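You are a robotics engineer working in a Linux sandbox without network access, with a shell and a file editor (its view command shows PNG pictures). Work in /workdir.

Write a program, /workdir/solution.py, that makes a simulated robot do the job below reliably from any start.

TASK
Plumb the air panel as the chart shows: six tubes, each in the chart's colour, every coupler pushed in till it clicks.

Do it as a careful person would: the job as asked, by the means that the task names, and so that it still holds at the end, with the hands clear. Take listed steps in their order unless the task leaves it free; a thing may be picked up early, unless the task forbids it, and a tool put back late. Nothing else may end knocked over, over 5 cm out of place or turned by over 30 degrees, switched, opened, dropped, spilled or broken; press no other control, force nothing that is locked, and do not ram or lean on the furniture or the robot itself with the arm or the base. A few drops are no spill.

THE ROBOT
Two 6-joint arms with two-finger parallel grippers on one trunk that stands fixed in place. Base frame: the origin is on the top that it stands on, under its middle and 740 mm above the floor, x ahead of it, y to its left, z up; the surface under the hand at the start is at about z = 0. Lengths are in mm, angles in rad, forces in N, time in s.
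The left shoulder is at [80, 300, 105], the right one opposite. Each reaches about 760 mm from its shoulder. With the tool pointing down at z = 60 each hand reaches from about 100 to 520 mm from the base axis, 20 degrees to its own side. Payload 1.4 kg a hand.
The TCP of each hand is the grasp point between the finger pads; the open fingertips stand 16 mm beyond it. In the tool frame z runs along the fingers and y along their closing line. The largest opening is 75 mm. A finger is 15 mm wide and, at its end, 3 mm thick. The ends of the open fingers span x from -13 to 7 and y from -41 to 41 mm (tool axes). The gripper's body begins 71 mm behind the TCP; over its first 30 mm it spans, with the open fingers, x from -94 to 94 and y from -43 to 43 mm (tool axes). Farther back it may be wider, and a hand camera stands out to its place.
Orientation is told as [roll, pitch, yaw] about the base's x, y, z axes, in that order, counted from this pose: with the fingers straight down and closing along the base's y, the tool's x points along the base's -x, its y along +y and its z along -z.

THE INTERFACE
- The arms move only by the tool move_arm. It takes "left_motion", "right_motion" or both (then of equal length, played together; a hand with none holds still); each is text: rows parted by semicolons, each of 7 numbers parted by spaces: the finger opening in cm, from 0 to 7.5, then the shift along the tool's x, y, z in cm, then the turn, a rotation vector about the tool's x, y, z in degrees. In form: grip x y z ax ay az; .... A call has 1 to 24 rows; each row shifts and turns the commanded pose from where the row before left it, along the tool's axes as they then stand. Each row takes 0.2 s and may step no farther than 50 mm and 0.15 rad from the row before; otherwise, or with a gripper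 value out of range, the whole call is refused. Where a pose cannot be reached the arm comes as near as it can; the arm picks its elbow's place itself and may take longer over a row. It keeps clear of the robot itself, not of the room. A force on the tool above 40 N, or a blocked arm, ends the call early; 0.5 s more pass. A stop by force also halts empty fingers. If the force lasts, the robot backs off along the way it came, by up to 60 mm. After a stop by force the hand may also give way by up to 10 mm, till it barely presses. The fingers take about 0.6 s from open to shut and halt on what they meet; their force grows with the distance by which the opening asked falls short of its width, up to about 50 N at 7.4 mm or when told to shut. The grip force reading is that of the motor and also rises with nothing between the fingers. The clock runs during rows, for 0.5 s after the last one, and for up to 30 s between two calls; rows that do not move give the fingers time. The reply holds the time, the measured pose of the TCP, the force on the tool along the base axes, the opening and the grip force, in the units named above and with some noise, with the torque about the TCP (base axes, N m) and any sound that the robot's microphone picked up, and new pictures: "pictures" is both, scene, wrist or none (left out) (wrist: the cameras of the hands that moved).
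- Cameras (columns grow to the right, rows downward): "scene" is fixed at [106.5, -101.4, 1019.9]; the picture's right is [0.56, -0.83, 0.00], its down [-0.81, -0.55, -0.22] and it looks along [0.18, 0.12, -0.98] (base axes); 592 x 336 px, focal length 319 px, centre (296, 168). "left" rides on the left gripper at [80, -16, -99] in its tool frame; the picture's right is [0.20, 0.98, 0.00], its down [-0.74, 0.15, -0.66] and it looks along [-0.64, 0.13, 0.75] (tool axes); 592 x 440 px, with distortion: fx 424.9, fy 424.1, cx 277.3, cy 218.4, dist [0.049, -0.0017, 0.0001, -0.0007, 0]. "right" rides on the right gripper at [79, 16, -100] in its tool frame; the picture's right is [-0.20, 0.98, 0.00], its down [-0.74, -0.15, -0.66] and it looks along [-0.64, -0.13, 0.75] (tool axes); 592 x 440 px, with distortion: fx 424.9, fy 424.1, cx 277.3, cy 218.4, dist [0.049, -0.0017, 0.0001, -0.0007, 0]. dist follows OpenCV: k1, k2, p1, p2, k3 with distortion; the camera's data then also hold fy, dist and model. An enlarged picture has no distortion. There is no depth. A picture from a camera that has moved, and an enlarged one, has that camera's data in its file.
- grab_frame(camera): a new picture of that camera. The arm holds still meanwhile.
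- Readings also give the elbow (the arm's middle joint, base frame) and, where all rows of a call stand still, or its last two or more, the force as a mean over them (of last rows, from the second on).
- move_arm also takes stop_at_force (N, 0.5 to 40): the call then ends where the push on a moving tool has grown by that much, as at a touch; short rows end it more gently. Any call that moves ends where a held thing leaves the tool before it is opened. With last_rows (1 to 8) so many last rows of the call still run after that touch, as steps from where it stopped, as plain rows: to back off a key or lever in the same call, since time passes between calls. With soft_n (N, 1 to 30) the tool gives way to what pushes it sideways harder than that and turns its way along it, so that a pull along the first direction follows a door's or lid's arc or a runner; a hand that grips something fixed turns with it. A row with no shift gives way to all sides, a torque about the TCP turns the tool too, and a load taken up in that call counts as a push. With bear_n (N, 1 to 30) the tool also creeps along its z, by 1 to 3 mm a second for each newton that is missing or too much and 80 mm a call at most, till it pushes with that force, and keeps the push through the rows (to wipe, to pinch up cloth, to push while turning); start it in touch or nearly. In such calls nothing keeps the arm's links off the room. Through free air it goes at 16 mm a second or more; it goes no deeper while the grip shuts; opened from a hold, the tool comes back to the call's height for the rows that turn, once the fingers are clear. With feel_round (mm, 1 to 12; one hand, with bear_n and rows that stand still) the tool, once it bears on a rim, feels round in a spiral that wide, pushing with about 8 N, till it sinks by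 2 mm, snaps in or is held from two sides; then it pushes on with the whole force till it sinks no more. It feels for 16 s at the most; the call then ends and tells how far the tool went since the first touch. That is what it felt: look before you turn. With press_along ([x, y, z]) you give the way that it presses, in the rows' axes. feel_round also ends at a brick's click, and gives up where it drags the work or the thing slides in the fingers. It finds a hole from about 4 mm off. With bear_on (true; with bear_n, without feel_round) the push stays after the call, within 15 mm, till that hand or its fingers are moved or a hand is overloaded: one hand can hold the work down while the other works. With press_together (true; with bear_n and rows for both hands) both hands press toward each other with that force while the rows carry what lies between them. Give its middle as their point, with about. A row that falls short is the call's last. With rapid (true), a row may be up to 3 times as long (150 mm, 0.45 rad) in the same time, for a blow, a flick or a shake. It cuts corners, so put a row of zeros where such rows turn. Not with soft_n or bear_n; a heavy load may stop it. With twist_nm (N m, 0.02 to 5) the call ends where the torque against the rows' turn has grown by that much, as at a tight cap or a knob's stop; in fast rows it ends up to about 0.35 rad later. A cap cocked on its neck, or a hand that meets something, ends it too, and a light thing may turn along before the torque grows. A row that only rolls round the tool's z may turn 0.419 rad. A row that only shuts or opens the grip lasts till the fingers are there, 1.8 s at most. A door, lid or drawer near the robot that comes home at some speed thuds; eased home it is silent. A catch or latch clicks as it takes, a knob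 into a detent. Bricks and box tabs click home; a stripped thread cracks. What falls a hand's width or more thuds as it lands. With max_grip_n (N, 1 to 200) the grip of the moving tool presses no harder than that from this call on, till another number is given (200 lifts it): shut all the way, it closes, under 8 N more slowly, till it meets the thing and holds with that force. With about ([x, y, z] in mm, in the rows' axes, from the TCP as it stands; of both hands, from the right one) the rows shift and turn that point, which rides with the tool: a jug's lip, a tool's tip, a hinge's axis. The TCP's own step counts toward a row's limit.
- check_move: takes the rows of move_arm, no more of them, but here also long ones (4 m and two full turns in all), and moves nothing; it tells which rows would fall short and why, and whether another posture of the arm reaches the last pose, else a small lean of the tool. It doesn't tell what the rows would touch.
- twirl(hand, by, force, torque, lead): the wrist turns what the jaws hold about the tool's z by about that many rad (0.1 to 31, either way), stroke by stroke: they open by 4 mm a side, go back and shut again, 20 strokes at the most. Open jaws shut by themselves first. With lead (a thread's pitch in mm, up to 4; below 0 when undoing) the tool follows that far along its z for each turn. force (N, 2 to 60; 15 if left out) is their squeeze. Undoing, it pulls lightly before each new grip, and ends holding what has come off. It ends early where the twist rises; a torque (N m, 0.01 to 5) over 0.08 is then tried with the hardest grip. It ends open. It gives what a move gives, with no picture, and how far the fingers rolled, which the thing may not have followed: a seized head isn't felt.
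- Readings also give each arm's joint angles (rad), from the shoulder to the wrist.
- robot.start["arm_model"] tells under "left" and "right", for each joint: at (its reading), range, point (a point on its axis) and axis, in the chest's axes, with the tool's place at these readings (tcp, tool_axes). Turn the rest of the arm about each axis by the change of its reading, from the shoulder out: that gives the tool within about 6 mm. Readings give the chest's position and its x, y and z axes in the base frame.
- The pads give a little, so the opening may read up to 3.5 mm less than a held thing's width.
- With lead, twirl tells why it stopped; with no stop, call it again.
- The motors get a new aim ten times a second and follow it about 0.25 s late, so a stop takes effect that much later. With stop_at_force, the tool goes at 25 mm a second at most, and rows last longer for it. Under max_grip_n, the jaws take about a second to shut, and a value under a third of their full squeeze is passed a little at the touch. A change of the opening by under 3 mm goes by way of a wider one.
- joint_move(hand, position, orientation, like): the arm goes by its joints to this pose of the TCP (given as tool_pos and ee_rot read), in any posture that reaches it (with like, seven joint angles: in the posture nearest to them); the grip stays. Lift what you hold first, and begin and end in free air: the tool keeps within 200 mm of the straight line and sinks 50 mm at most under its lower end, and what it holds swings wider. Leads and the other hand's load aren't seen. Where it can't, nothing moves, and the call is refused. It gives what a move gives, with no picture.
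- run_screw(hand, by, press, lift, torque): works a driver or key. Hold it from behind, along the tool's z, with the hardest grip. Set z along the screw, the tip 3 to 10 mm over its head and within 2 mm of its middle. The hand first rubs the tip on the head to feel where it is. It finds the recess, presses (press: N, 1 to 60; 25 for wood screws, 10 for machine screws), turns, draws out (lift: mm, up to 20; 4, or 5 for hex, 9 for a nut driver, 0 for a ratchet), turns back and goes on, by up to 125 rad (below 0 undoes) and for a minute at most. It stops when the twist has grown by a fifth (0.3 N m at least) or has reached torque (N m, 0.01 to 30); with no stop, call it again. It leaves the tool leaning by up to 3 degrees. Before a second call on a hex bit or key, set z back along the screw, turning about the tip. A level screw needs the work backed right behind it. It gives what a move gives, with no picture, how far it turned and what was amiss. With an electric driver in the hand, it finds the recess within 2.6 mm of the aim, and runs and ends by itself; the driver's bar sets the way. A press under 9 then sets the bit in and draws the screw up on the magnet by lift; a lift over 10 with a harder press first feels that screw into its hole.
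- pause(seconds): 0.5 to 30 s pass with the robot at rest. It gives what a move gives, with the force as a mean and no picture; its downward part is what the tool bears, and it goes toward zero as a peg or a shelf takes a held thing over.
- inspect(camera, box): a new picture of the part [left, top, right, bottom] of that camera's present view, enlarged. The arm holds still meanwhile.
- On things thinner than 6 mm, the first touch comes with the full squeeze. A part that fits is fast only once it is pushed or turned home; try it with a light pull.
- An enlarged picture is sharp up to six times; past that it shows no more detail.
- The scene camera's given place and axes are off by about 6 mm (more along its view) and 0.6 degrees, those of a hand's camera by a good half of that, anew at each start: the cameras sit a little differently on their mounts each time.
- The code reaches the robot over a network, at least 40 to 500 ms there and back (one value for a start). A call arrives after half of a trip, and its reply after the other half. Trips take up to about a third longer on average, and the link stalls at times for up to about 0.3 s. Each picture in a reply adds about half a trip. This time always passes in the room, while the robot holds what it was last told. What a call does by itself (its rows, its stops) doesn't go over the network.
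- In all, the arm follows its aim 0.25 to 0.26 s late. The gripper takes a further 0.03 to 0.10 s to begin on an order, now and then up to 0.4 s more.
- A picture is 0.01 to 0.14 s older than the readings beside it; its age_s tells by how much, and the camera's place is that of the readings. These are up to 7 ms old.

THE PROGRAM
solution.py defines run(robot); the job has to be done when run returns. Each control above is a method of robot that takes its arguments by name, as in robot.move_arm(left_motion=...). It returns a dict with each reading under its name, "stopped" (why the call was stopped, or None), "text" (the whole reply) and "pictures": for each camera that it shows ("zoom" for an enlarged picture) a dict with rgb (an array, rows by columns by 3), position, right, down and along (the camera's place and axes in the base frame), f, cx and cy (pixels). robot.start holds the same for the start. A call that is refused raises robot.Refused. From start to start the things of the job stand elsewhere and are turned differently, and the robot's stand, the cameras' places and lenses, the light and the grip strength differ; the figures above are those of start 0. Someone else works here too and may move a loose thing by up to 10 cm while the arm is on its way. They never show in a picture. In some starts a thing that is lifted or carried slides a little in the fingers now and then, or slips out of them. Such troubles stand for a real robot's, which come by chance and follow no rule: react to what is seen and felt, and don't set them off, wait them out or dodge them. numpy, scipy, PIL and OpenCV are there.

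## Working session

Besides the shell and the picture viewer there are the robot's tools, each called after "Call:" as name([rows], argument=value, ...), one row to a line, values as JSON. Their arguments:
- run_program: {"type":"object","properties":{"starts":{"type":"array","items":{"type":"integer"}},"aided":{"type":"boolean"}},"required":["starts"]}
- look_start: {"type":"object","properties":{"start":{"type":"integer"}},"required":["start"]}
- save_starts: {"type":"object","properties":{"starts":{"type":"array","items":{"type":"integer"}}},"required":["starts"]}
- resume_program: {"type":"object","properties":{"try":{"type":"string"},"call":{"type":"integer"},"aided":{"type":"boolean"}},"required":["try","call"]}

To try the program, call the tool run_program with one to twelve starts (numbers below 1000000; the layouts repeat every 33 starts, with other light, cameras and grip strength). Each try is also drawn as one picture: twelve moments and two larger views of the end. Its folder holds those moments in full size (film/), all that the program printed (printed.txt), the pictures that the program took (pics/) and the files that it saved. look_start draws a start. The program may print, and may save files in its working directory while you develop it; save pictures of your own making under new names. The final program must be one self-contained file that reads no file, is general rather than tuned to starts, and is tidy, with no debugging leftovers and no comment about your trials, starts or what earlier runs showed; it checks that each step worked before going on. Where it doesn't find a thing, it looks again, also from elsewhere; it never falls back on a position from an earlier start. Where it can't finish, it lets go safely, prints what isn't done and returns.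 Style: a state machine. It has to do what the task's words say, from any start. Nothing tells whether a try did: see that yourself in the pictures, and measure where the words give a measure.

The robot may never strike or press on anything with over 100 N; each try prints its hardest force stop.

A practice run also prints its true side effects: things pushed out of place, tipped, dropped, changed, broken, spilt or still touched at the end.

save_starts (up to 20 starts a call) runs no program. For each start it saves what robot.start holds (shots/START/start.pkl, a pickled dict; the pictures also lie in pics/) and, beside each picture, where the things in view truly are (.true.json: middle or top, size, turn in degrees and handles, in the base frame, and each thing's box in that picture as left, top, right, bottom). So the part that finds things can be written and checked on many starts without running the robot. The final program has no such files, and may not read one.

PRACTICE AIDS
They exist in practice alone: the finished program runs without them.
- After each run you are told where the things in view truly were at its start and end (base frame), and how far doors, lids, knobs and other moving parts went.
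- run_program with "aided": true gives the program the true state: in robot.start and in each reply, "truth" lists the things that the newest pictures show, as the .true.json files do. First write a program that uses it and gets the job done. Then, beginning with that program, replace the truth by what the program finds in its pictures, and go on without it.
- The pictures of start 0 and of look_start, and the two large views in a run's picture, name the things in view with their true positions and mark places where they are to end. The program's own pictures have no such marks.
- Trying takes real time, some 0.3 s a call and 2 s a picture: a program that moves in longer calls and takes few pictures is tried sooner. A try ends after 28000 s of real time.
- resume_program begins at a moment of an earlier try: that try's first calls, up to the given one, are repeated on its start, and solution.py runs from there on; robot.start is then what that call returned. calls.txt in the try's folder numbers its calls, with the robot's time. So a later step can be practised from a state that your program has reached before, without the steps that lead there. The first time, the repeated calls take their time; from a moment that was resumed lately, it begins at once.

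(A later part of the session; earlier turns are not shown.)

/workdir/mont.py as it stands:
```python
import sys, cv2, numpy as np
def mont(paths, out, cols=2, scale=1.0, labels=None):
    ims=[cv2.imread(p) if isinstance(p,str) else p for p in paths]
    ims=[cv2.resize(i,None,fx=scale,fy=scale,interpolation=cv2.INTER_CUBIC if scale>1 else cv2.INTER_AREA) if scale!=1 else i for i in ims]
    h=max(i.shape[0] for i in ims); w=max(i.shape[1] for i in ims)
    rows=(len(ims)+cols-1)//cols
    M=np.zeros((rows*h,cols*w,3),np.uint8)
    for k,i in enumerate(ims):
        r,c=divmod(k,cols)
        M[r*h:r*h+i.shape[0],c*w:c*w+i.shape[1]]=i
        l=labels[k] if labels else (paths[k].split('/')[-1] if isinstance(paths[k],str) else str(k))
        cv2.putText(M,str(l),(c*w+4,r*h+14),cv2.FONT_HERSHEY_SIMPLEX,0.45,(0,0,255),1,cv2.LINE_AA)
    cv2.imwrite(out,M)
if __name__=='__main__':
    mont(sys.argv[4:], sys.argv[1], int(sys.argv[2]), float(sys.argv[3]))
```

View /workdir/v/a.png

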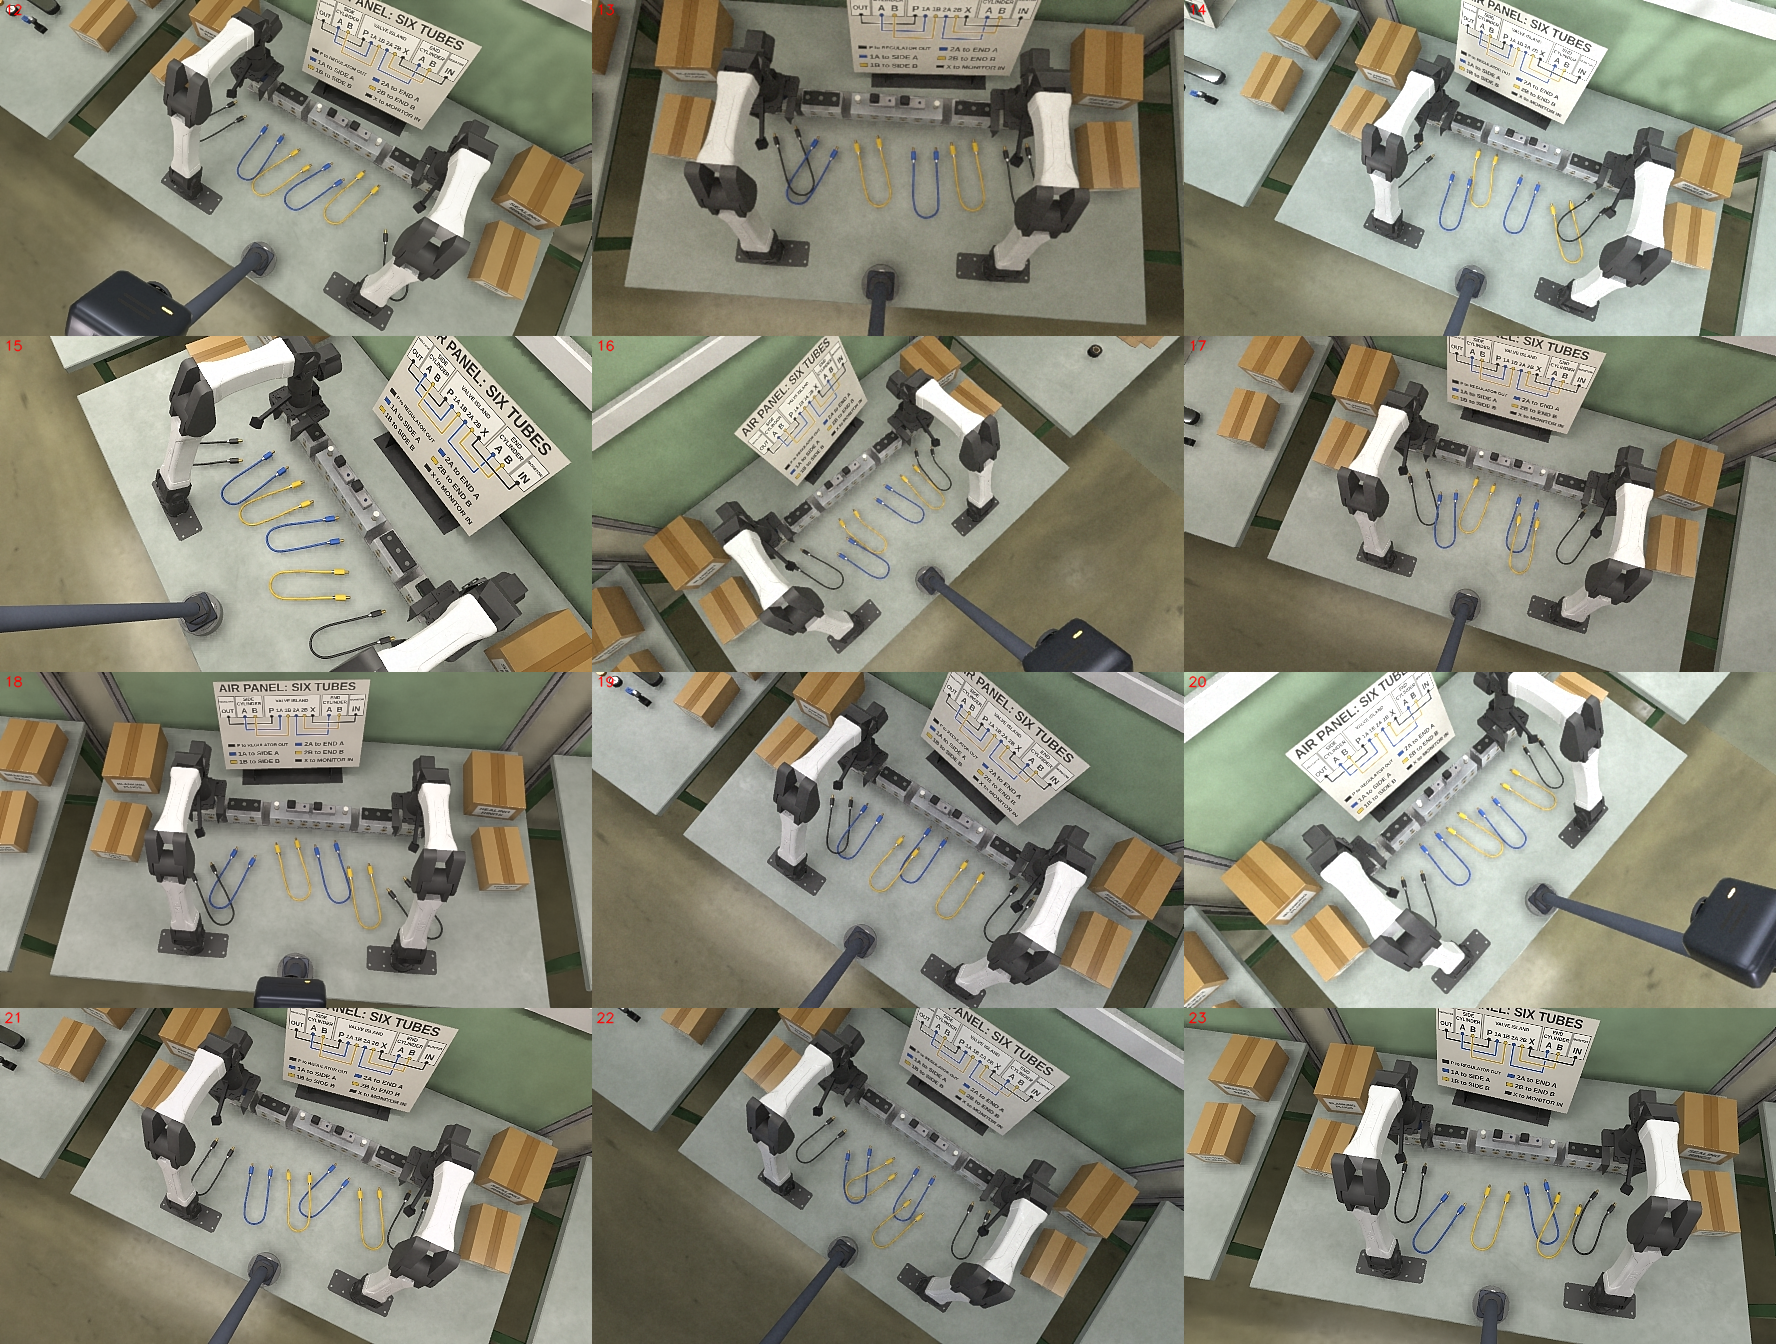

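View /workdir/v/b.png

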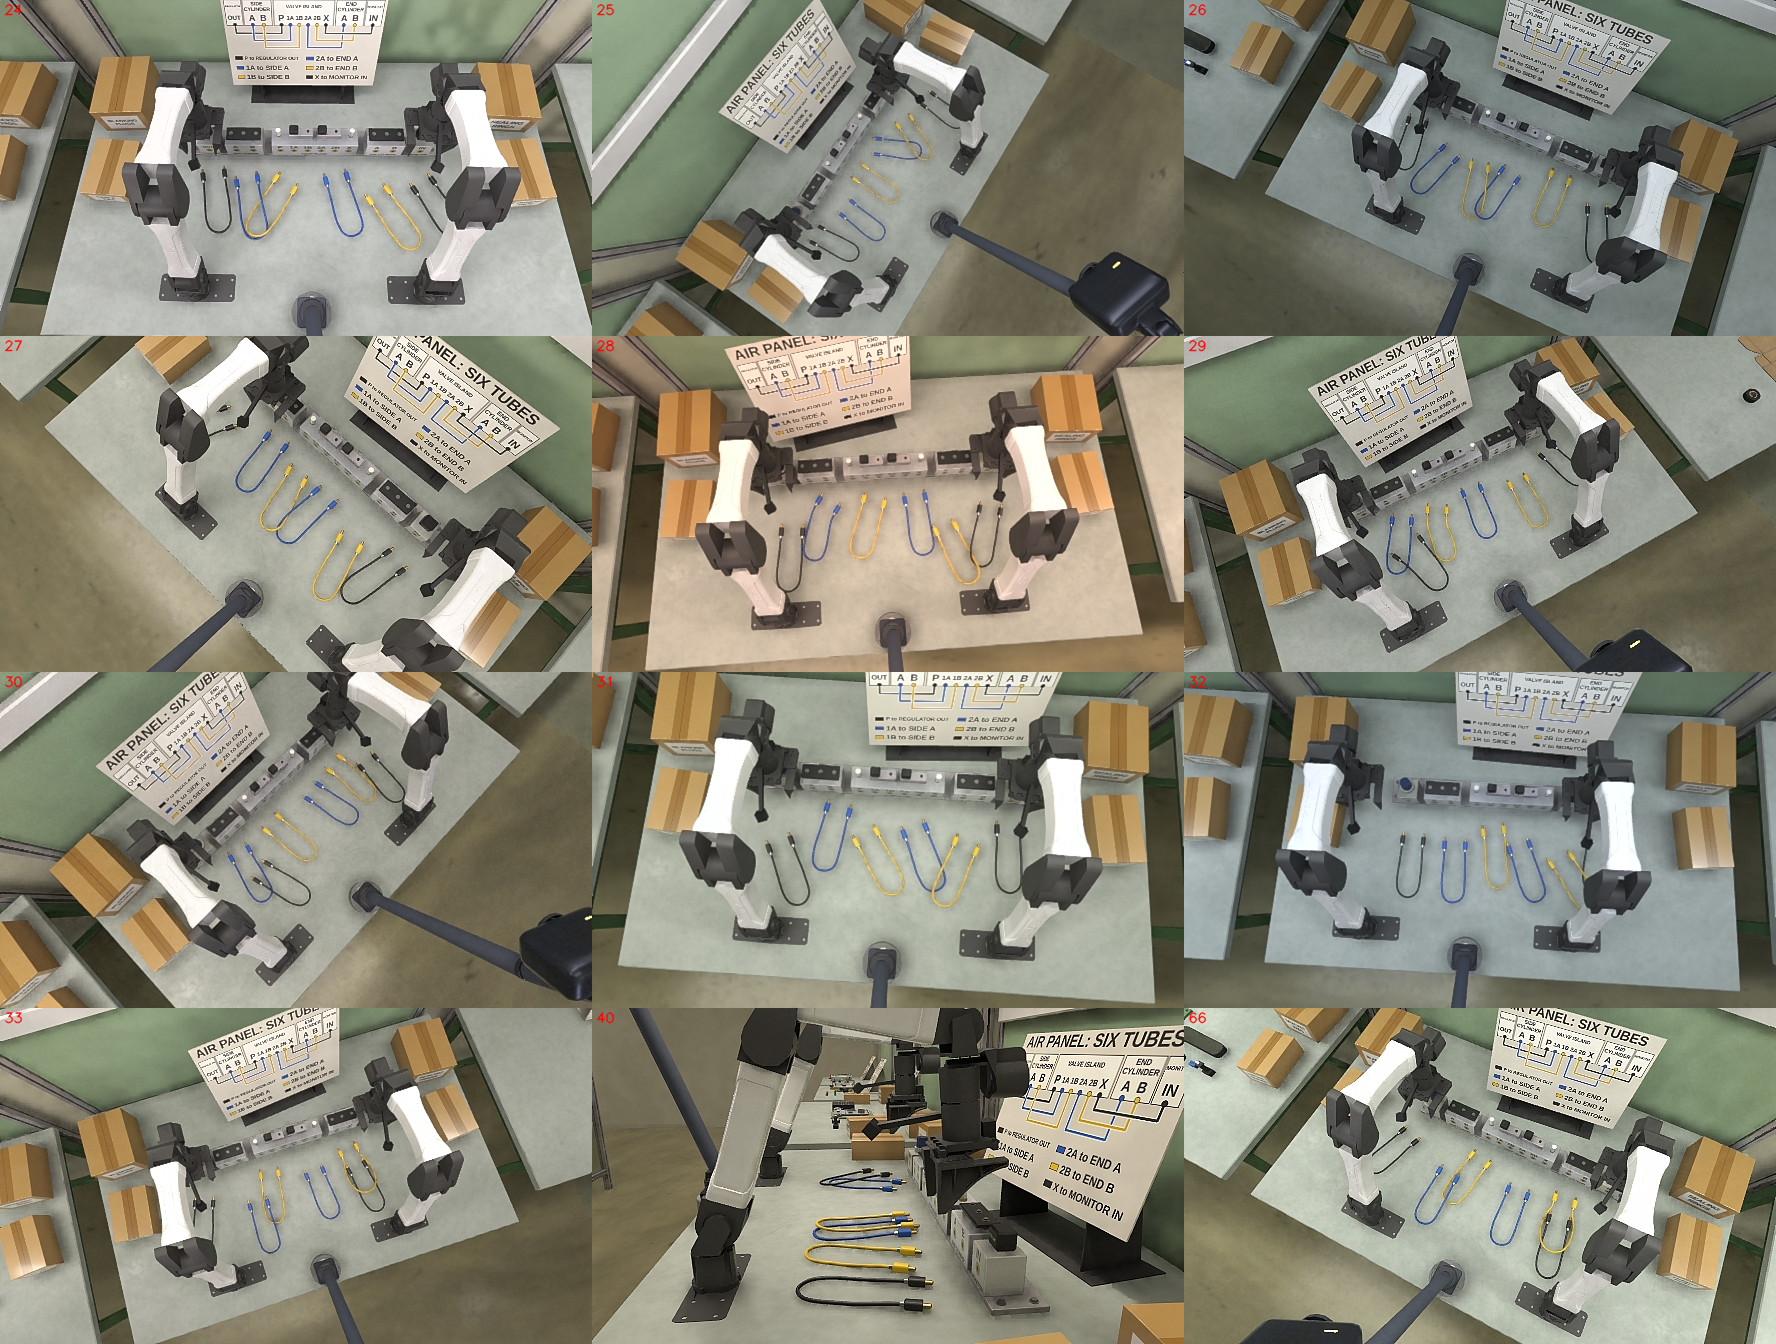

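```bash
cd /workdir; python3 - <<'EOF'
import json,pickle,numpy as np
names=set()
for s in list(range(34)):
    T={}
    L=[]
    for c in ['scene','left','right']:
        for t in json.load(open(f'shots/{s}/pics/000_{c}.true.json'))['things']:
            k=(t['name'],tuple(t['centre']))
            names.add(t['name'])
            if k not in T: T[k]=t; L.append(t)
    cs=[t for t in L if 'coupler' in t['name']]
    cs.sort(key=lambda t:-t['centre'][1])
    st=pickle.load(open(f'shots/{s}/start.pkl','rb'))
    print(s,len(cs),' '.join(f"{t['name'][:3]}({t['centre'][0]:.0f},{t['centre'][1]:.0f},{t['centre'][2]:.0f}|{t['yaw']+90:.0f},{t['tilt']})" for t in cs))
print(names)
for s in list(range(34)):
    st=pickle.load(open(f'shots/{s}/start.pkl','rb'))
    print(s,st['left_tool_pos'],st['right_tool_pos'],st['pictures']['scene']['position'],st['pictures']['scene']['f'],st['pictures']['left']['f'],st['pictures']['left']['cx'],st['pictures']['left']['cy'],st['pictures']['left'].get('dist'), st['pictures']['left']['rgb'].shape)
EOF
```

```text
0 10 bla(356,369,7|-18,90) bla(337,308,7|-18,90) blu(285,186,7|0,90) blu(281,122,8|0,87) yel(380,117,7|-10,90) yel(370,54,7|-9,90) blu(328,-41,7|4,90) blu(333,-104,7|4,90) yel(368,-184,7|7,90) yel(376,-248,7|7,90)
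1 10 bla(289,316,7|8,90) bla(299,253,7|8,90) blu(368,214,7|-1,90) blu(367,150,7|-1,90) yel(317,90,7|19,90) yel(338,30,7|19,90) blu(358,-18,7|25,90) blu(385,-76,7|25,90) yel(346,-123,8|-17,86) yel(339,-190,7|-17,90)
2 10 bla(347,370,7|16,90) bla(364,309,7|16,90) blu(368,237,7|11,90) blu(380,174,7|11,90) yel(381,61,7|-10,90) yel(371,-2,7|-10,90) blu(354,-60,7|-8,90) blu(345,-124,7|-8,90) yel(310,-166,7|11,90) yel(322,-229,7|11,90)
3 10 bla(408,329,7|-5,90) bla(403,265,7|-5,90) blu(374,162,7|-20,90) blu(352,102,7|-20,90) yel(346,44,7|-13,90) yel(332,-19,7|-13,90) blu(380,-59,7|5,90) blu(386,-122,7|5,90) yel(330,-234,7|-7,90) yel(323,-298,7|-7,90)
4 10 bla(379,335,7|13,90) bla(395,273,7|14,90) blu(345,220,7|-2,90) blu(338,157,7|-5,90) yel(304,67,7|28,90) blu(394,67,7|4,90) yel(334,11,7|28,90) blu(399,3,7|4,90) yel(379,-172,7|17,90) yel(397,-233,7|17,90)
5 10 bla(371,377,7|12,90) bla(384,315,7|12,90) blu(286,132,7|-7,90) yel(387,115,7|8,90) blu(276,68,8|-6,86) yel(396,51,7|8,90) blu(396,-65,7|-5,90) blu(391,-128,7|-5,90) yel(278,-148,7|37,90) yel(317,-199,7|37,90)
6 10 bla(362,280,7|-12,90) bla(349,218,7|-12,90) blu(294,157,7|3,90) blu(298,93,7|3,90) yel(312,36,7|24,90) yel(338,-23,7|24,90) blu(356,-80,7|7,90) yel(286,-114,7|12,89) blu(362,-144,7|6,90) yel(290,-178,7|10,90)
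7 10 bla(331,306,7|24,90) bla(379,258,8|26,87) blu(404,185,7|-24,90) blu(372,127,7|-18,90) yel(374,-58,7|0,90) blu(376,-90,7|1,90) yel(384,-121,7|-2,90) blu(373,-154,7|1,90) yel(368,-234,7|-19,90) yel(347,-295,7|-19,90)
8 10 bla(362,279,7|-9,90) bla(351,216,7|-9,90) blu(353,169,7|2,90) blu(355,105,7|2,90) yel(369,25,7|-15,90) yel(353,-37,7|-15,90) blu(350,-78,7|5,90) blu(355,-141,7|5,90) yel(367,-229,7|-22,90) bla(371,-346,7|20,90)
9 10 bla(346,356,7|-9,90) bla(336,292,7|-9,90) blu(329,247,7|12,90) blu(343,185,7|12,90) yel(360,110,7|-4,90) yel(355,46,7|-4,90) blu(404,11,7|-5,90) yel(277,-14,8|1,87) blu(398,-53,7|-5,90) yel(281,-78,7|1,90)
10 10 bla(345,371,7|-15,90) bla(329,309,7|-15,90) blu(363,237,7|-15,90) blu(346,175,7|-15,90) yel(335,97,7|-6,90) yel(328,33,7|-6,90) blu(370,-5,7|2,90) blu(372,-69,7|2,90) yel(272,-146,7|14,90) yel(288,-208,7|14,90)
11 10 bla(336,336,7|32,90) bla(373,284,7|33,90) blu(348,227,8|-19,86) blu(328,162,7|-15,90) yel(342,124,7|-2,90) yel(340,60,7|-2,90) blu(369,-16,7|-18,90) blu(341,-69,7|-20,90) yel(392,-122,7|-17,90) yel(372,-183,7|-19,90)
12 10 bla(369,369,7|-26,90) bla(341,311,7|-26,90) blu(352,223,7|1,90) blu(353,159,7|1,90) yel(338,94,7|-22,90) yel(314,35,7|-22,90) blu(356,-18,7|-24,90) blu(330,-77,7|-24,90) yel(388,-122,7|-15,90) yel(371,-183,7|-15,90)
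13 10 bla(371,326,7|22,90) bla(397,268,7|24,90) blu(371,215,8|-24,86) blu(344,158,7|-23,90) yel(366,95,7|16,90) yel(384,33,7|16,90) blu(355,-66,7|5,90) blu(360,-130,7|5,90) yel(379,-176,7|12,90) yel(392,-239,7|12,90)
14 10 bla(352,344,7|-25,90) bla(326,285,7|-25,90) blu(292,186,7|6,90) yel(402,133,7|3,90) blu(299,123,7|6,90) yel(406,69,7|3,90) blu(366,-36,7|-1,90) blu(365,-100,7|-1,90) yel(311,-173,7|31,90) yel(344,-228,7|31,90)
15 10 bla(288,397,7|-26,90) bla(259,340,7|-26,90) blu(349,308,7|9,90) blu(359,245,7|9,90) yel(375,189,7|-7,90) yel(366,126,7|-7,90) blu(402,56,7|-21,90) blu(379,-4,7|-21,90) yel(347,-78,7|-30,90) yel(315,-134,7|-30,90)
16 10 bla(353,333,7|19,90) bla(374,272,7|19,90) blu(273,181,7|17,90) blu(292,120,7|17,90) yel(366,103,7|-8,90) yel(358,40,7|-8,90) blu(340,-57,7|15,90) blu(356,-119,7|15,90) yel(341,-189,7|0,90) yel(341,-253,7|0,90)
17 10 bla(346,316,7|33,90) bla(381,263,7|31,90) blu(313,195,7|10,87) blu(337,144,7|13,90) yel(405,91,7|-5,90) yel(399,28,7|-5,90) blu(387,-71,7|0,90) yel(322,-89,7|4,89) blu(387,-135,7|0,90) yel(326,-153,7|3,90)
18 10 bla(258,331,7|31,90) bla(290,275,8|32,87) blu(346,218,7|-21,90) blu(322,159,7|-21,90) yel(370,85,7|19,90) yel(391,25,7|19,90) blu(373,-38,7|18,90) blu(392,-99,7|18,90) yel(310,-143,7|13,90) yel(324,-205,7|13,90)
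19 10 bla(316,343,7|30,90) bla(346,287,7|29,90) blu(356,238,8|1,87) blu(356,175,7|1,90) yel(331,77,7|-5,90) blu(409,18,7|-2,90) yel(326,13,8|-4,87) blu(406,-46,7|-2,90) yel(380,-140,7|-3,90) yel(377,-204,7|-3,90)
20 10 bla(356,256,7|-29,90) bla(325,200,7|-29,90) blu(390,134,7|-6,90) blu(383,70,7|-6,90) yel(366,28,7|9,90) yel(375,-35,7|9,90) blu(337,-88,7|-8,90) blu(328,-151,7|-8,90) yel(339,-215,7|10,90) yel(351,-278,7|10,90)
21 10 bla(293,336,7|-4,90) bla(289,272,7|-4,90) blu(266,182,7|18,90) blu(285,121,7|18,90) yel(300,61,7|30,90) yel(321,-6,8|24,87) blu(385,-60,7|-18,90) blu(358,-120,7|-15,90) yel(344,-178,7|27,90) yel(373,-235,7|27,90)
22 10 bla(342,309,7|-13,90) bla(327,246,7|-13,90) blu(274,182,7|26,90) blu(332,128,7|27,90) yel(345,51,7|-22,88) yel(305,11,7|-17,90) blu(369,-46,7|4,90) yel(258,-84,8|-14,86) blu(373,-110,7|4,90) yel(245,-146,7|-14,90)
23 10 bla(367,331,7|1,90) bla(369,267,7|1,90) blu(287,185,7|-26,90) blu(259,128,7|-26,90) yel(328,57,7|-10,90) yel(317,-6,7|-10,90) blu(352,-61,7|19,90) blu(374,-121,7|19,90) yel(338,-158,8|-13,87) yel(309,-224,7|-18,90)
24 10 bla(375,319,7|11,90) bla(387,256,7|11,90) blu(355,218,7|13,90) blu(371,157,8|11,86) yel(371,102,7|-31,90) yel(334,48,7|-28,90) blu(364,-44,7|15,90) blu(381,-106,7|15,90) yel(305,-167,7|32,90) yel(338,-222,7|32,90)
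25 10 bla(381,326,7|6,90) bla(387,263,7|6,90) blu(346,181,7|-6,90) blu(339,118,7|-6,90) yel(377,40,7|-2,90) yel(375,-24,7|-2,90) blu(363,-89,7|26,90) blu(391,-147,7|26,90) yel(353,-233,7|-26,87) yel(326,-291,7|-26,90)
26 10 bla(376,403,7|8,90) bla(385,340,7|8,90) blu(333,250,7|-19,90) blu(312,189,7|-19,90) yel(316,135,7|16,90) yel(327,77,8|17,86) blu(344,31,7|-12,90) blu(331,-30,7|-13,90) yel(398,-128,7|0,90) yel(398,-192,7|0,90)
27 10 bla(351,436,7|-27,90) bla(322,379,7|-27,90) blu(378,282,7|8,90) blu(387,218,7|8,90) yel(346,163,7|17,90) yel(349,105,7|17,90) blu(356,63,7|-5,87) blu(359,0,7|-6,90) yel(302,-76,7|14,90) yel(318,-138,7|14,90)
28 10 bla(305,314,7|-5,90) bla(300,250,7|-5,90) blu(396,199,7|-31,90) blu(363,144,7|-31,90) yel(389,61,7|-19,90) yel(369,0,7|-19,90) blu(378,-64,7|7,90) blu(385,-127,7|7,90) yel(273,-150,7|19,90) yel(288,-210,7|21,90)
29 10 bla(277,267,8|28,87) blu(398,230,7|-29,90) blu(366,174,7|-27,90) bla(297,172,7|12,90) yel(377,109,7|-29,90) yel(345,54,7|-29,90) blu(374,-24,7|-7,90) blu(366,-87,7|-7,90) yel(326,-182,7|-2,90) yel(324,-246,7|-2,90)
30 10 blu(396,208,7|-15,90) bla(285,202,8|12,86) blu(379,146,7|-15,90) bla(299,138,7|13,90) yel(378,64,7|5,90) yel(383,1,7|5,90) blu(355,-111,7|9,90) blu(365,-174,7|9,90) yel(370,-235,7|8,90) yel(379,-299,7|8,90)
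31 10 bla(278,331,7|25,90) bla(304,273,7|25,90) blu(405,183,7|-10,90) blu(394,120,7|-10,90) yel(310,94,7|33,90) yel(344,40,7|33,90) blu(342,-36,7|24,90) blu(367,-95,7|23,90) yel(332,-178,7|-20,88) yel(306,-236,7|-21,90)
32 10 bla(332,215,7|-2,90) bla(330,151,7|-2,90) blu(323,85,7|1,90) blu(324,21,7|1,90) yel(367,-32,7|12,90) yel(380,-95,7|12,90) blu(319,-116,7|21,90) blu(342,-175,7|21,90) yel(280,-244,7|38,90) yel(309,-306,7|35,87)
33 10 bla(356,369,7|-18,90) bla(337,308,7|-18,90) blu(285,186,7|0,90) blu(281,122,8|0,87) yel(380,117,7|-10,90) yel(370,54,7|-9,90) blu(328,-41,7|4,90) blu(333,-104,7|4,90) yel(368,-184,7|7,90) yel(376,-248,7|7,90)
{'yellow coupler', 'black coupler', 'black air tube', 'blue air tube', 'blue coupler', 'yellow air tube'}
0 [396.6, 298.0, 133.0] [397.4, -298.1, 131.1] [ 106.5 -101.4 1019.9] 318.6 424.9 277.3 218.4 [ 0.049  -0.0017  0.0001 -0.0007  0.    ] (440, 592, 3)
1 [400.1, 297.7, 113.6] [396.9, -297.7, 130.9] [ -20.4   13.3 1020. ] 357.0 424.9 277.3 218.4 [ 0.049  -0.0017  0.0001 -0.0007  0.    ] (440, 592, 3)
2 [397.6, 297.5, 131.3] [397.9, -297.8, 130.8] [  19.4   87.  1044.5] 327.6 424.9 277.3 218.4 [ 0.049  -0.0017  0.0001 -0.0007  0.    ] (440, 592, 3)
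3 [397.3, 297.8, 132.0] [398.1, -297.7, 130.7] [  97.3  126.2 1057.4] 304.2 424.9 277.3 218.4 [ 0.049  -0.0017  0.0001 -0.0007  0.    ] (440, 592, 3)
4 [398.5, 297.7, 134.2] [396.9, -298.0, 131.5] [ -32.2   88.7 1013.5] 340.6 424.9 277.3 218.4 [ 0.049  -0.0017  0.0001 -0.0007  0.    ] (440, 592, 3)
5 [397.1, 297.6, 131.8] [398.2, -297.9, 130.9] [ 138.8   39.2 1084.5] 328.5 424.9 277.3 218.4 [ 0.049  -0.0017  0.0001 -0.0007  0.    ] (440, 592, 3)
6 [399.1, 297.5, 121.4] [397.0, -298.3, 131.3] [  94.1   77.5 1034.5] 276.7 424.9 277.3 218.4 [ 0.049  -0.0017  0.0001 -0.0007  0.    ] (440, 592, 3)
7 [396.9, 297.6, 137.8] [397.1, -297.7, 129.4] [ -15.5 -866.5  351.5] 461.6 424.9 277.3 218.4 [ 0.049  -0.0017  0.0001 -0.0007  0.    ] (440, 592, 3)
8 [399.2, 297.6, 110.3] [398.9, -298.2, 130.7] [  59.3  153.6 1006.5] 270.7 424.9 277.3 218.4 [ 0.049  -0.0017  0.0001 -0.0007  0.    ] (440, 592, 3)
9 [399.3, 297.6, 121.3] [398.5, -298.5, 130.7] [ 164.1 -116.9 1080.6] 370.0 424.9 277.3 218.4 [ 0.049  -0.0017  0.0001 -0.0007  0.    ] (440, 592, 3)
10 [397.2, 297.5, 131.7] [398.6, -298.0, 130.7] [ 180.1  -75.4 1072. ] 330.3 424.9 277.3 218.4 [ 0.049  -0.0017  0.0001 -0.0007  0.    ] (440, 592, 3)
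11 [398.6, 297.9, 131.1] [398.2, -297.8, 130.8] [  98.1  -32.9 1069.9] 332.2 424.9 277.3 218.4 [ 0.049  -0.0017  0.0001 -0.0007  0.    ] (440, 592, 3)
12 [399.6, 297.4, 116.7] [398.3, -298.1, 130.8] [   8.8 -108.7 1035.9] 340.1 424.9 277.3 218.4 [ 0.049  -0.0017  0.0001 -0.0007  0.    ] (440, 592, 3)
13 [397.5, 298.0, 131.7] [398.1, -297.8, 130.7] [ 131.6   -9.2 1074.5] 388.5 424.9 277.3 218.4 [ 0.049  -0.0017  0.0001 -0.0007  0.    ] (440, 592, 3)
14 [399.8, 297.9, 106.4] [397.5, -297.7, 131.0] [8.4100e+01 9.0000e-01 1.0656e+03] 314.6 424.9 277.3 218.4 [ 0.049  -0.0017  0.0001 -0.0007  0.    ] (440, 592, 3)
15 [398.7, 297.7, 130.9] [399.5, -297.7, 130.6] [ 131.3 -231.  1046.4] 414.6 424.9 277.3 218.4 [ 0.049  -0.0017  0.0001 -0.0007  0.    ] (440, 592, 3)
16 [398.1, 298.1, 134.4] [398.2, -297.7, 130.9] [ 112.3   85.3 1029.4] 277.6 424.9 277.3 218.4 [ 0.049  -0.0017  0.0001 -0.0007  0.    ] (440, 592, 3)
17 [399.4, 297.6, 119.0] [397.2, -298.1, 131.0] [ 131.8   -8.7 1069.5] 313.1 424.9 277.3 218.4 [ 0.049  -0.0017  0.0001 -0.0007  0.    ] (440, 592, 3)
18 [397.2, 297.5, 131.7] [398.3, -297.9, 130.8] [-156.5   -7.9 1337.5] 461.6 424.9 277.3 218.4 [ 0.049  -0.0017  0.0001 -0.0007  0.    ] (440, 592, 3)
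19 [399.6, 297.6, 111.1] [397.7, -298.4, 130.7] [ 110.5  -32.5 1101.1] 341.3 424.9 277.3 218.4 [ 0.049  -0.0017  0.0001 -0.0007  0.    ] (440, 592, 3)
20 [397.4, 298.0, 130.2] [400.0, -298.2, 130.3] [  94.1  189.4 1018. ] 315.2 424.9 277.3 218.4 [ 0.049  -0.0017  0.0001 -0.0007  0.    ] (440, 592, 3)
21 [398.2, 297.5, 132.2] [397.5, -297.9, 131.4] [ 104.6  -54.3 1056.5] 323.5 424.9 277.3 218.4 [ 0.049  -0.0017  0.0001 -0.0007  0.    ] (440, 592, 3)
22 [398.7, 297.8, 128.5] [397.3, -297.7, 131.5] [ 206.7  -32.6 1081. ] 305.1 424.9 277.3 218.4 [ 0.049  -0.0017  0.0001 -0.0007  0.    ] (440, 592, 3)
23 [396.8, 297.6, 132.1] [397.9, -298.0, 130.7] [  -4.3   23.1 1037.2] 350.6 424.9 277.3 218.4 [ 0.049  -0.0017  0.0001 -0.0007  0.    ] (440, 592, 3)
24 [398.4, 298.2, 131.5] [398.0, -298.1, 131.0] [ -28.7   30.4 1026.4] 370.2 424.9 277.3 218.4 [ 0.049  -0.0017  0.0001 -0.0007  0.    ] (440, 592, 3)
25 [398.4, 297.8, 125.0] [397.5, -298.0, 131.0] [ 203.2   53.1 1074.3] 269.9 424.9 277.3 218.4 [ 0.049  -0.0017  0.0001 -0.0007  0.    ] (440, 592, 3)
26 [397.6, 297.6, 131.7] [398.6, -298.0, 130.7] [ 134.9   16.6 1076.5] 321.1 424.9 277.3 218.4 [ 0.049  -0.0017  0.0001 -0.0007  0.    ] (440, 592, 3)
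27 [398.3, 297.7, 132.8] [398.5, -297.8, 130.7] [ 161.6  -42.3 1065. ] 373.8 424.9 277.3 218.4 [ 0.049  -0.0017  0.0001 -0.0007  0.    ] (440, 592, 3)
28 [399.3, 297.6, 112.4] [398.2, -298.1, 130.9] [ 118.6    5.5 1034.5] 341.9 424.9 277.3 218.4 [ 0.049  -0.0017  0.0001 -0.0007  0.    ] (440, 592, 3)
29 [398.9, 298.1, 126.3] [398.0, -298.4, 131.1] [  19.6  104.7 1027.4] 310.2 424.9 277.3 218.4 [ 0.049  -0.0017  0.0001 -0.0007  0.    ] (440, 592, 3)
30 [399.9, 297.7, 117.6] [397.4, -297.7, 131.7] [ 142.3  160.5 1018.9] 316.0 424.9 277.3 218.4 [ 0.049  -0.0017  0.0001 -0.0007  0.    ] (440, 592, 3)
31 [398.4, 298.1, 126.5] [398.8, -298.1, 130.9] [ 126.1   -6.4 1054.7] 383.7 424.9 277.3 218.4 [ 0.049  -0.0017  0.0001 -0.0007  0.    ] (440, 592, 3)
32 [398.5, 298.0, 131.3] [398.3, -298.4, 130.7] [ 177.3  -34.7 1063.6] 345.8 424.9 277.3 218.4 [ 0.049  -0.0017  0.0001 -0.0007  0.    ] (440, 592, 3)
33 [396.8, 298.2, 132.9] [397.2, -298.3, 131.4] [ 182.2   43.2 1047.8] 292.5 424.9 277.3 218.4 [ 0.049  -0.0017  0.0001 -0.0007  0.    ] (440, 592, 3)
```

```bash
cd /workdir; python3 - <<'EOF'
from mont import mont
L=[1,2,3,7,13,28,32,22]
mont([f'shots/{i}/pics/000_{c}.png' for i in L for c in ['right','left']],'v/a.png',4,0.8,labels=[f'{i}{c}' for i in L for c in 'RL'])
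mont(['shots/7/pics/000_scene.png','shots/40/pics/000_scene.png'],'v/b.png',1,2.5)
EOF
```

```text
(no output)
```

View /workdir/v/a.png

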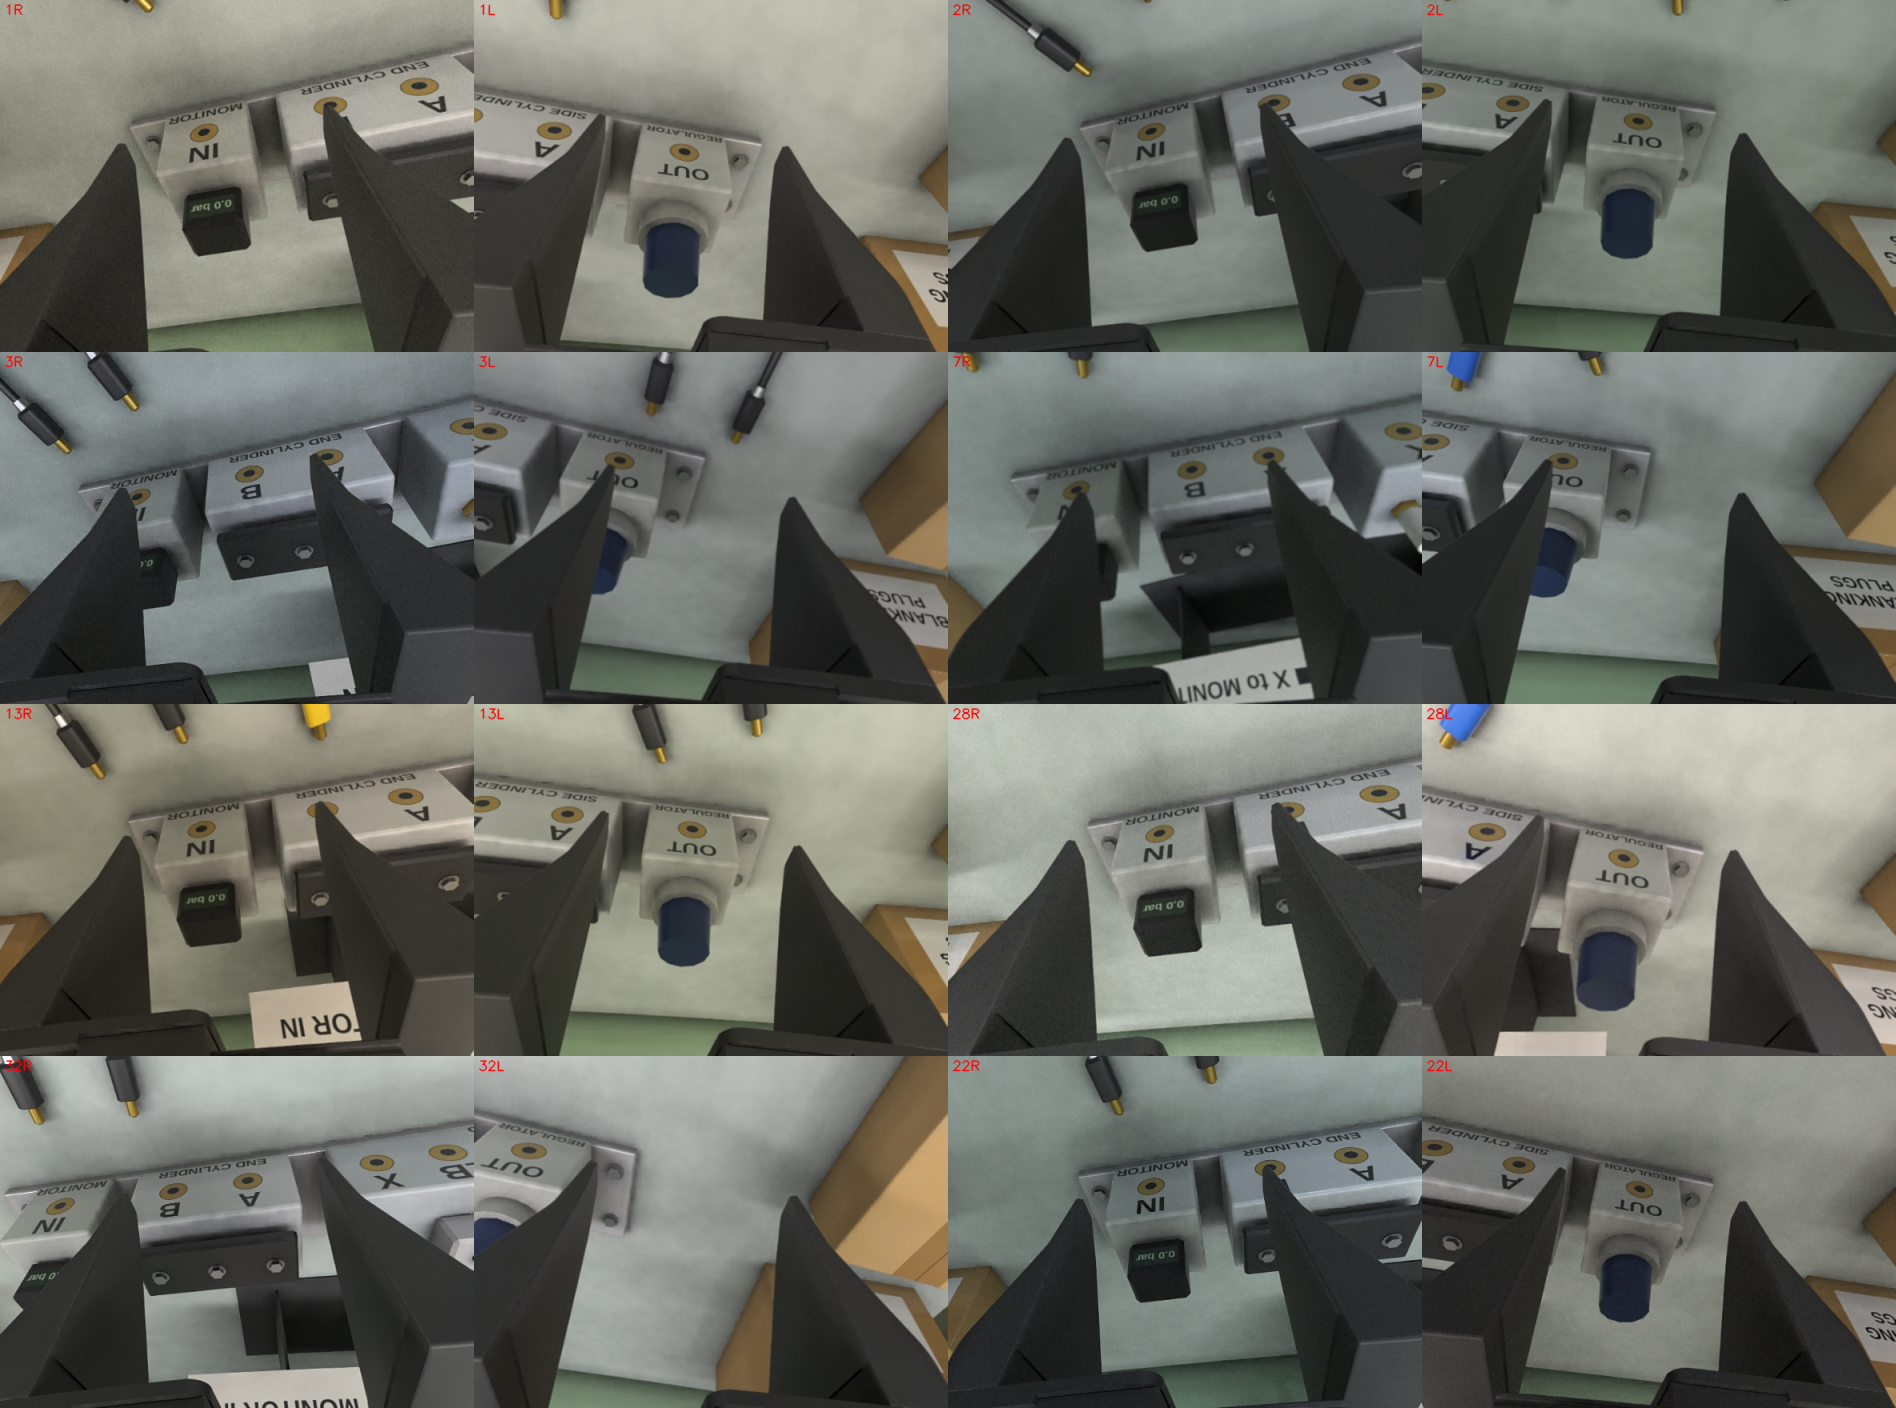

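View /workdir/v/b.png

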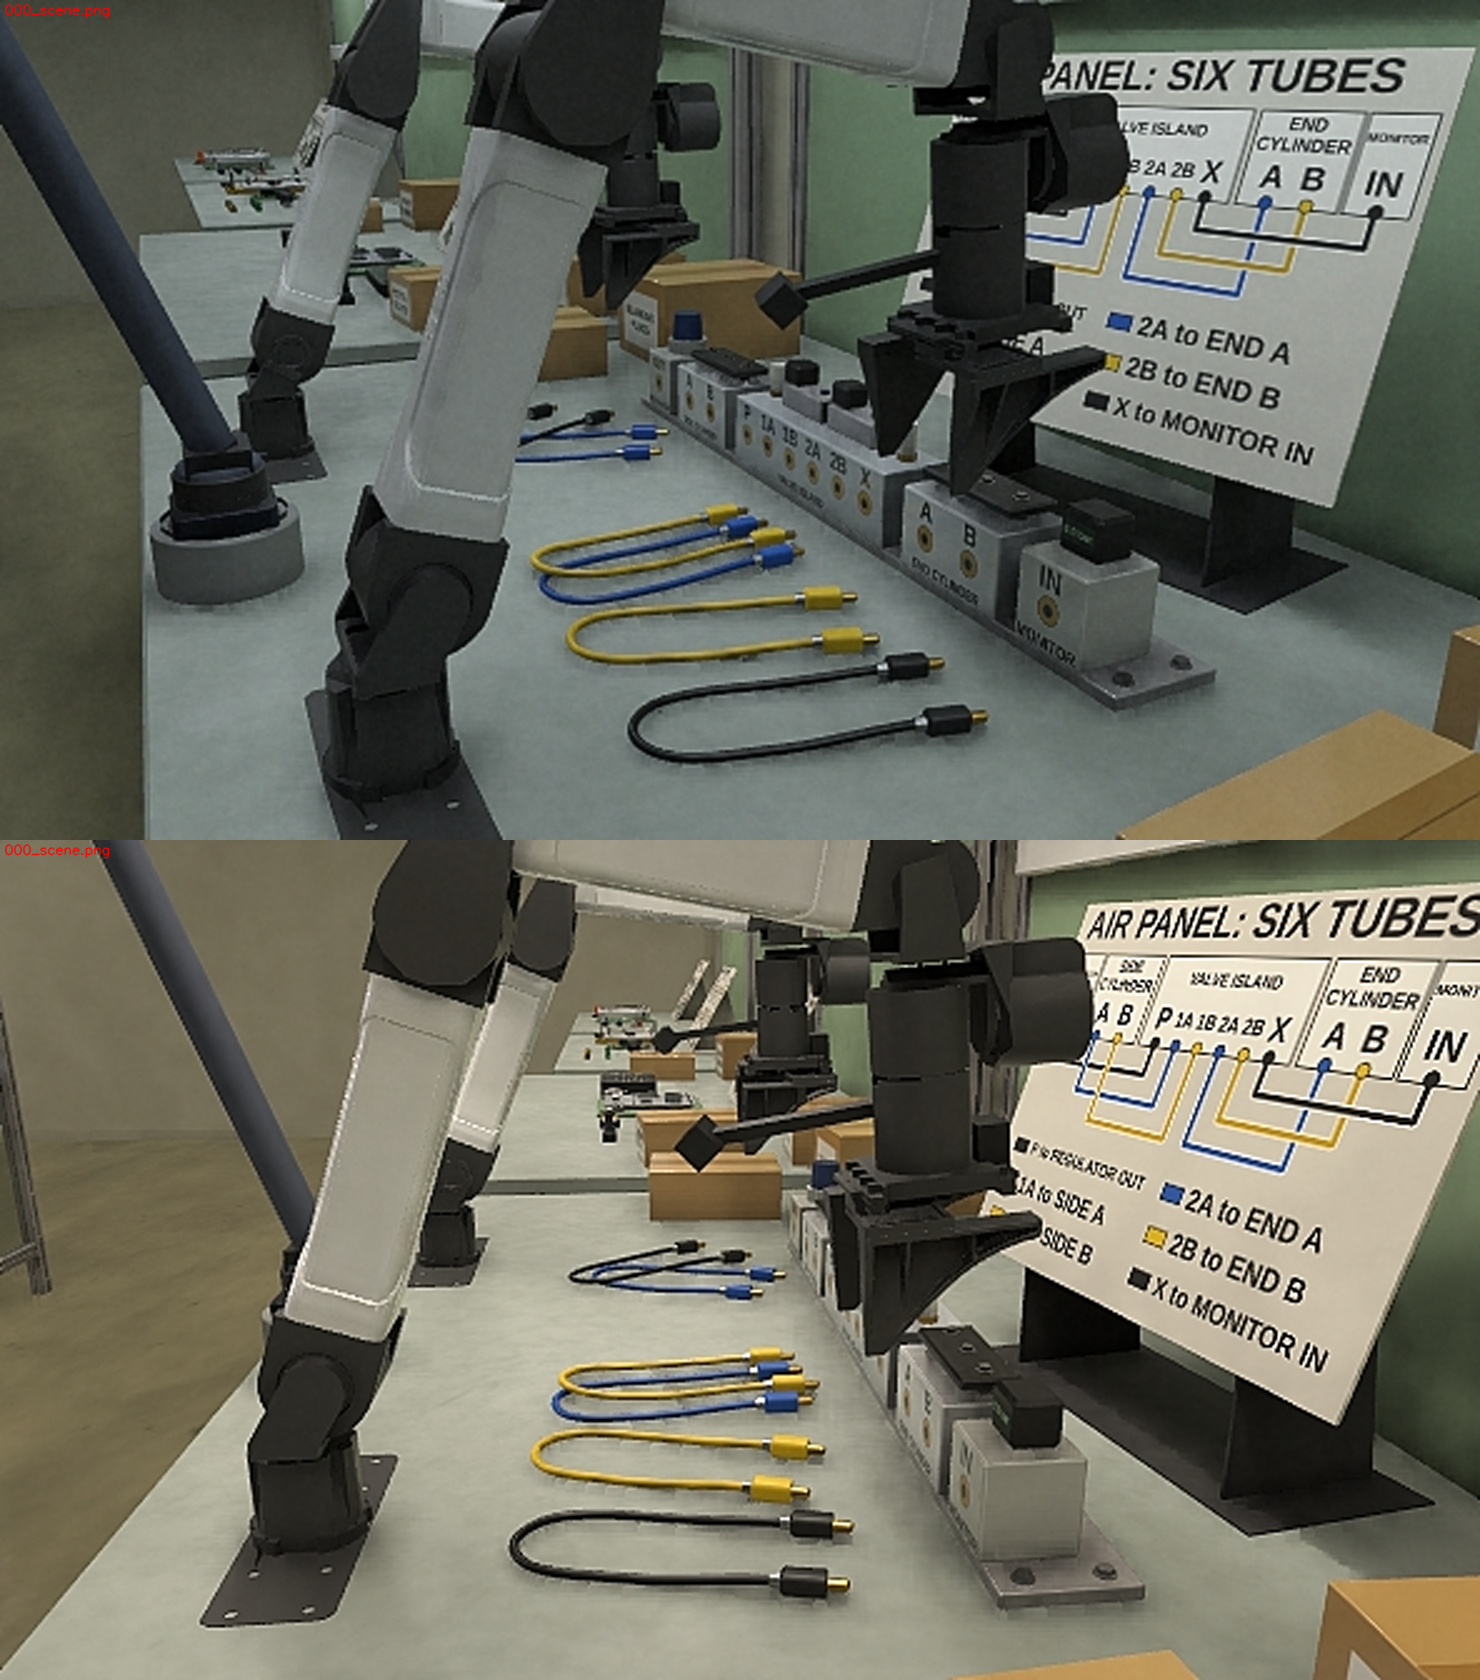

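```bash
cd /workdir; cat > solution.py <<'EOF'
import os, sys, pickle, time
import numpy as np
from scipy.spatial.transform import Rotation as Rot
R0=np.diag([-1.,1.,-1.])
def rpy(r,p,y): return Rot.from_euler('xyz',[r,p,y]).as_matrix()@R0
LOG=[]
def rec(tag,r):
    LOG.append((tag,r))
    print(tag, 't=%.2f'%r.get('time',-1), r.get('stopped'), r.get('left_tool_pos'), r.get('left_ee_rot'), r.get('left_wrist_force'), r.get('left_finger_gap'),'|', r.get('right_tool_pos'), r.get('right_ee_rot'), r.get('right_wrist_force'), r.get('right_finger_gap'))
    return r
class Arm:
    def __init__(s,robot,side):
        s.side=side; s.p=np.array(robot.start[side+'_tool_pos']); s.R=rpy(*robot.start[side+'_ee_rot']); s.g=75
    def rows(s,p,R,g=None,n=None,extra=0):
        if g is not None: s.g=g
        p=np.array(p,float); rv=Rot.from_matrix(s.R.T@R).as_rotvec()
        n=n or int(max(1,np.ceil(np.linalg.norm(p-s.p)/30),np.ceil(np.linalg.norm(rv)/0.12)))
        out=[]; dp=(p-s.p)/n
        for i in range(n):
            d=s.R.T@dp
            out.append('%.2f %.4f %.4f %.4f %.4f %.4f %.4f'%(s.g/10,*(d/10),*np.degrees(rv/n)))
            s.R=s.R@Rot.from_rotvec(rv/n).as_matrix(); s.p=s.p+dp
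        out+=['%.2f 0 0 0 0 0 0'%(s.g/10)]*extra
        return '; '.join(out)
def run(robot):
    print(os.getcwd(), sys.version, os.listdir('.'))
    print([m for m in dir(robot) if not m.startswith('_')])
    rec('start',robot.start)
    L=Arm(robot,'left'); Rr=Arm(robot,'right')
    for i in range(3):
        r=rec('still',robot.move_arm(left_motion='7.5 0 0 0 0 0 0',right_motion='7.5 0 0 0 0 0 0',pictures='none'))
    print(r['text'])
    def both(pl,Rl,pr,Rq,g,n,pic='both',extra=0):
        r=robot.move_arm(left_motion=L.rows(pl,Rl,g,n,extra),right_motion=Rr.rows(pr,Rq,g,n,extra),pictures=pic)
        print('cmd',pl,pr)
        return rec('mv',r)
    I=rpy(0,0,0)
    both([400,300,220],I,[400,-300,220],I,75,4,'none')
    both([300,200,220],rpy(0,.5,0),[300,-200,220],rpy(0,.5,0),75,8)
    both([300,120,160],rpy(0,0,0),[300,-120,160],rpy(0,0,0),75,8)
    both([380,120,110],rpy(0,-.35,0),[380,-120,110],rpy(0,-.35,0),14,8,extra=3)
    r=both([400,120,60],rpy(0,-.35,0),[400,-120,60],rpy(0,-.35,0),14,4,extra=3)
    print(r['text'])
    r=rec('zoom',robot.inspect(camera='left',box=[200,60,400,210]))
    print(r['text']); print({k:v for k,v in r['pictures']['zoom'].items() if k!='rgb'}, r['pictures']['zoom']['rgb'].shape)
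    r=rec('grab',robot.grab_frame(camera='right'))
    print(r['text'])
    r=both([400,120,160],rpy(0,-.35,0),[400,-120,160],rpy(0,-.35,0),0,4,extra=3)
    print(robot.check_move(left_motion='7.5 0 0 1 0 0 0'))
    pickle.dump(LOG,open('log.pkl','wb'))
EOF
```

```text
(no output)
```

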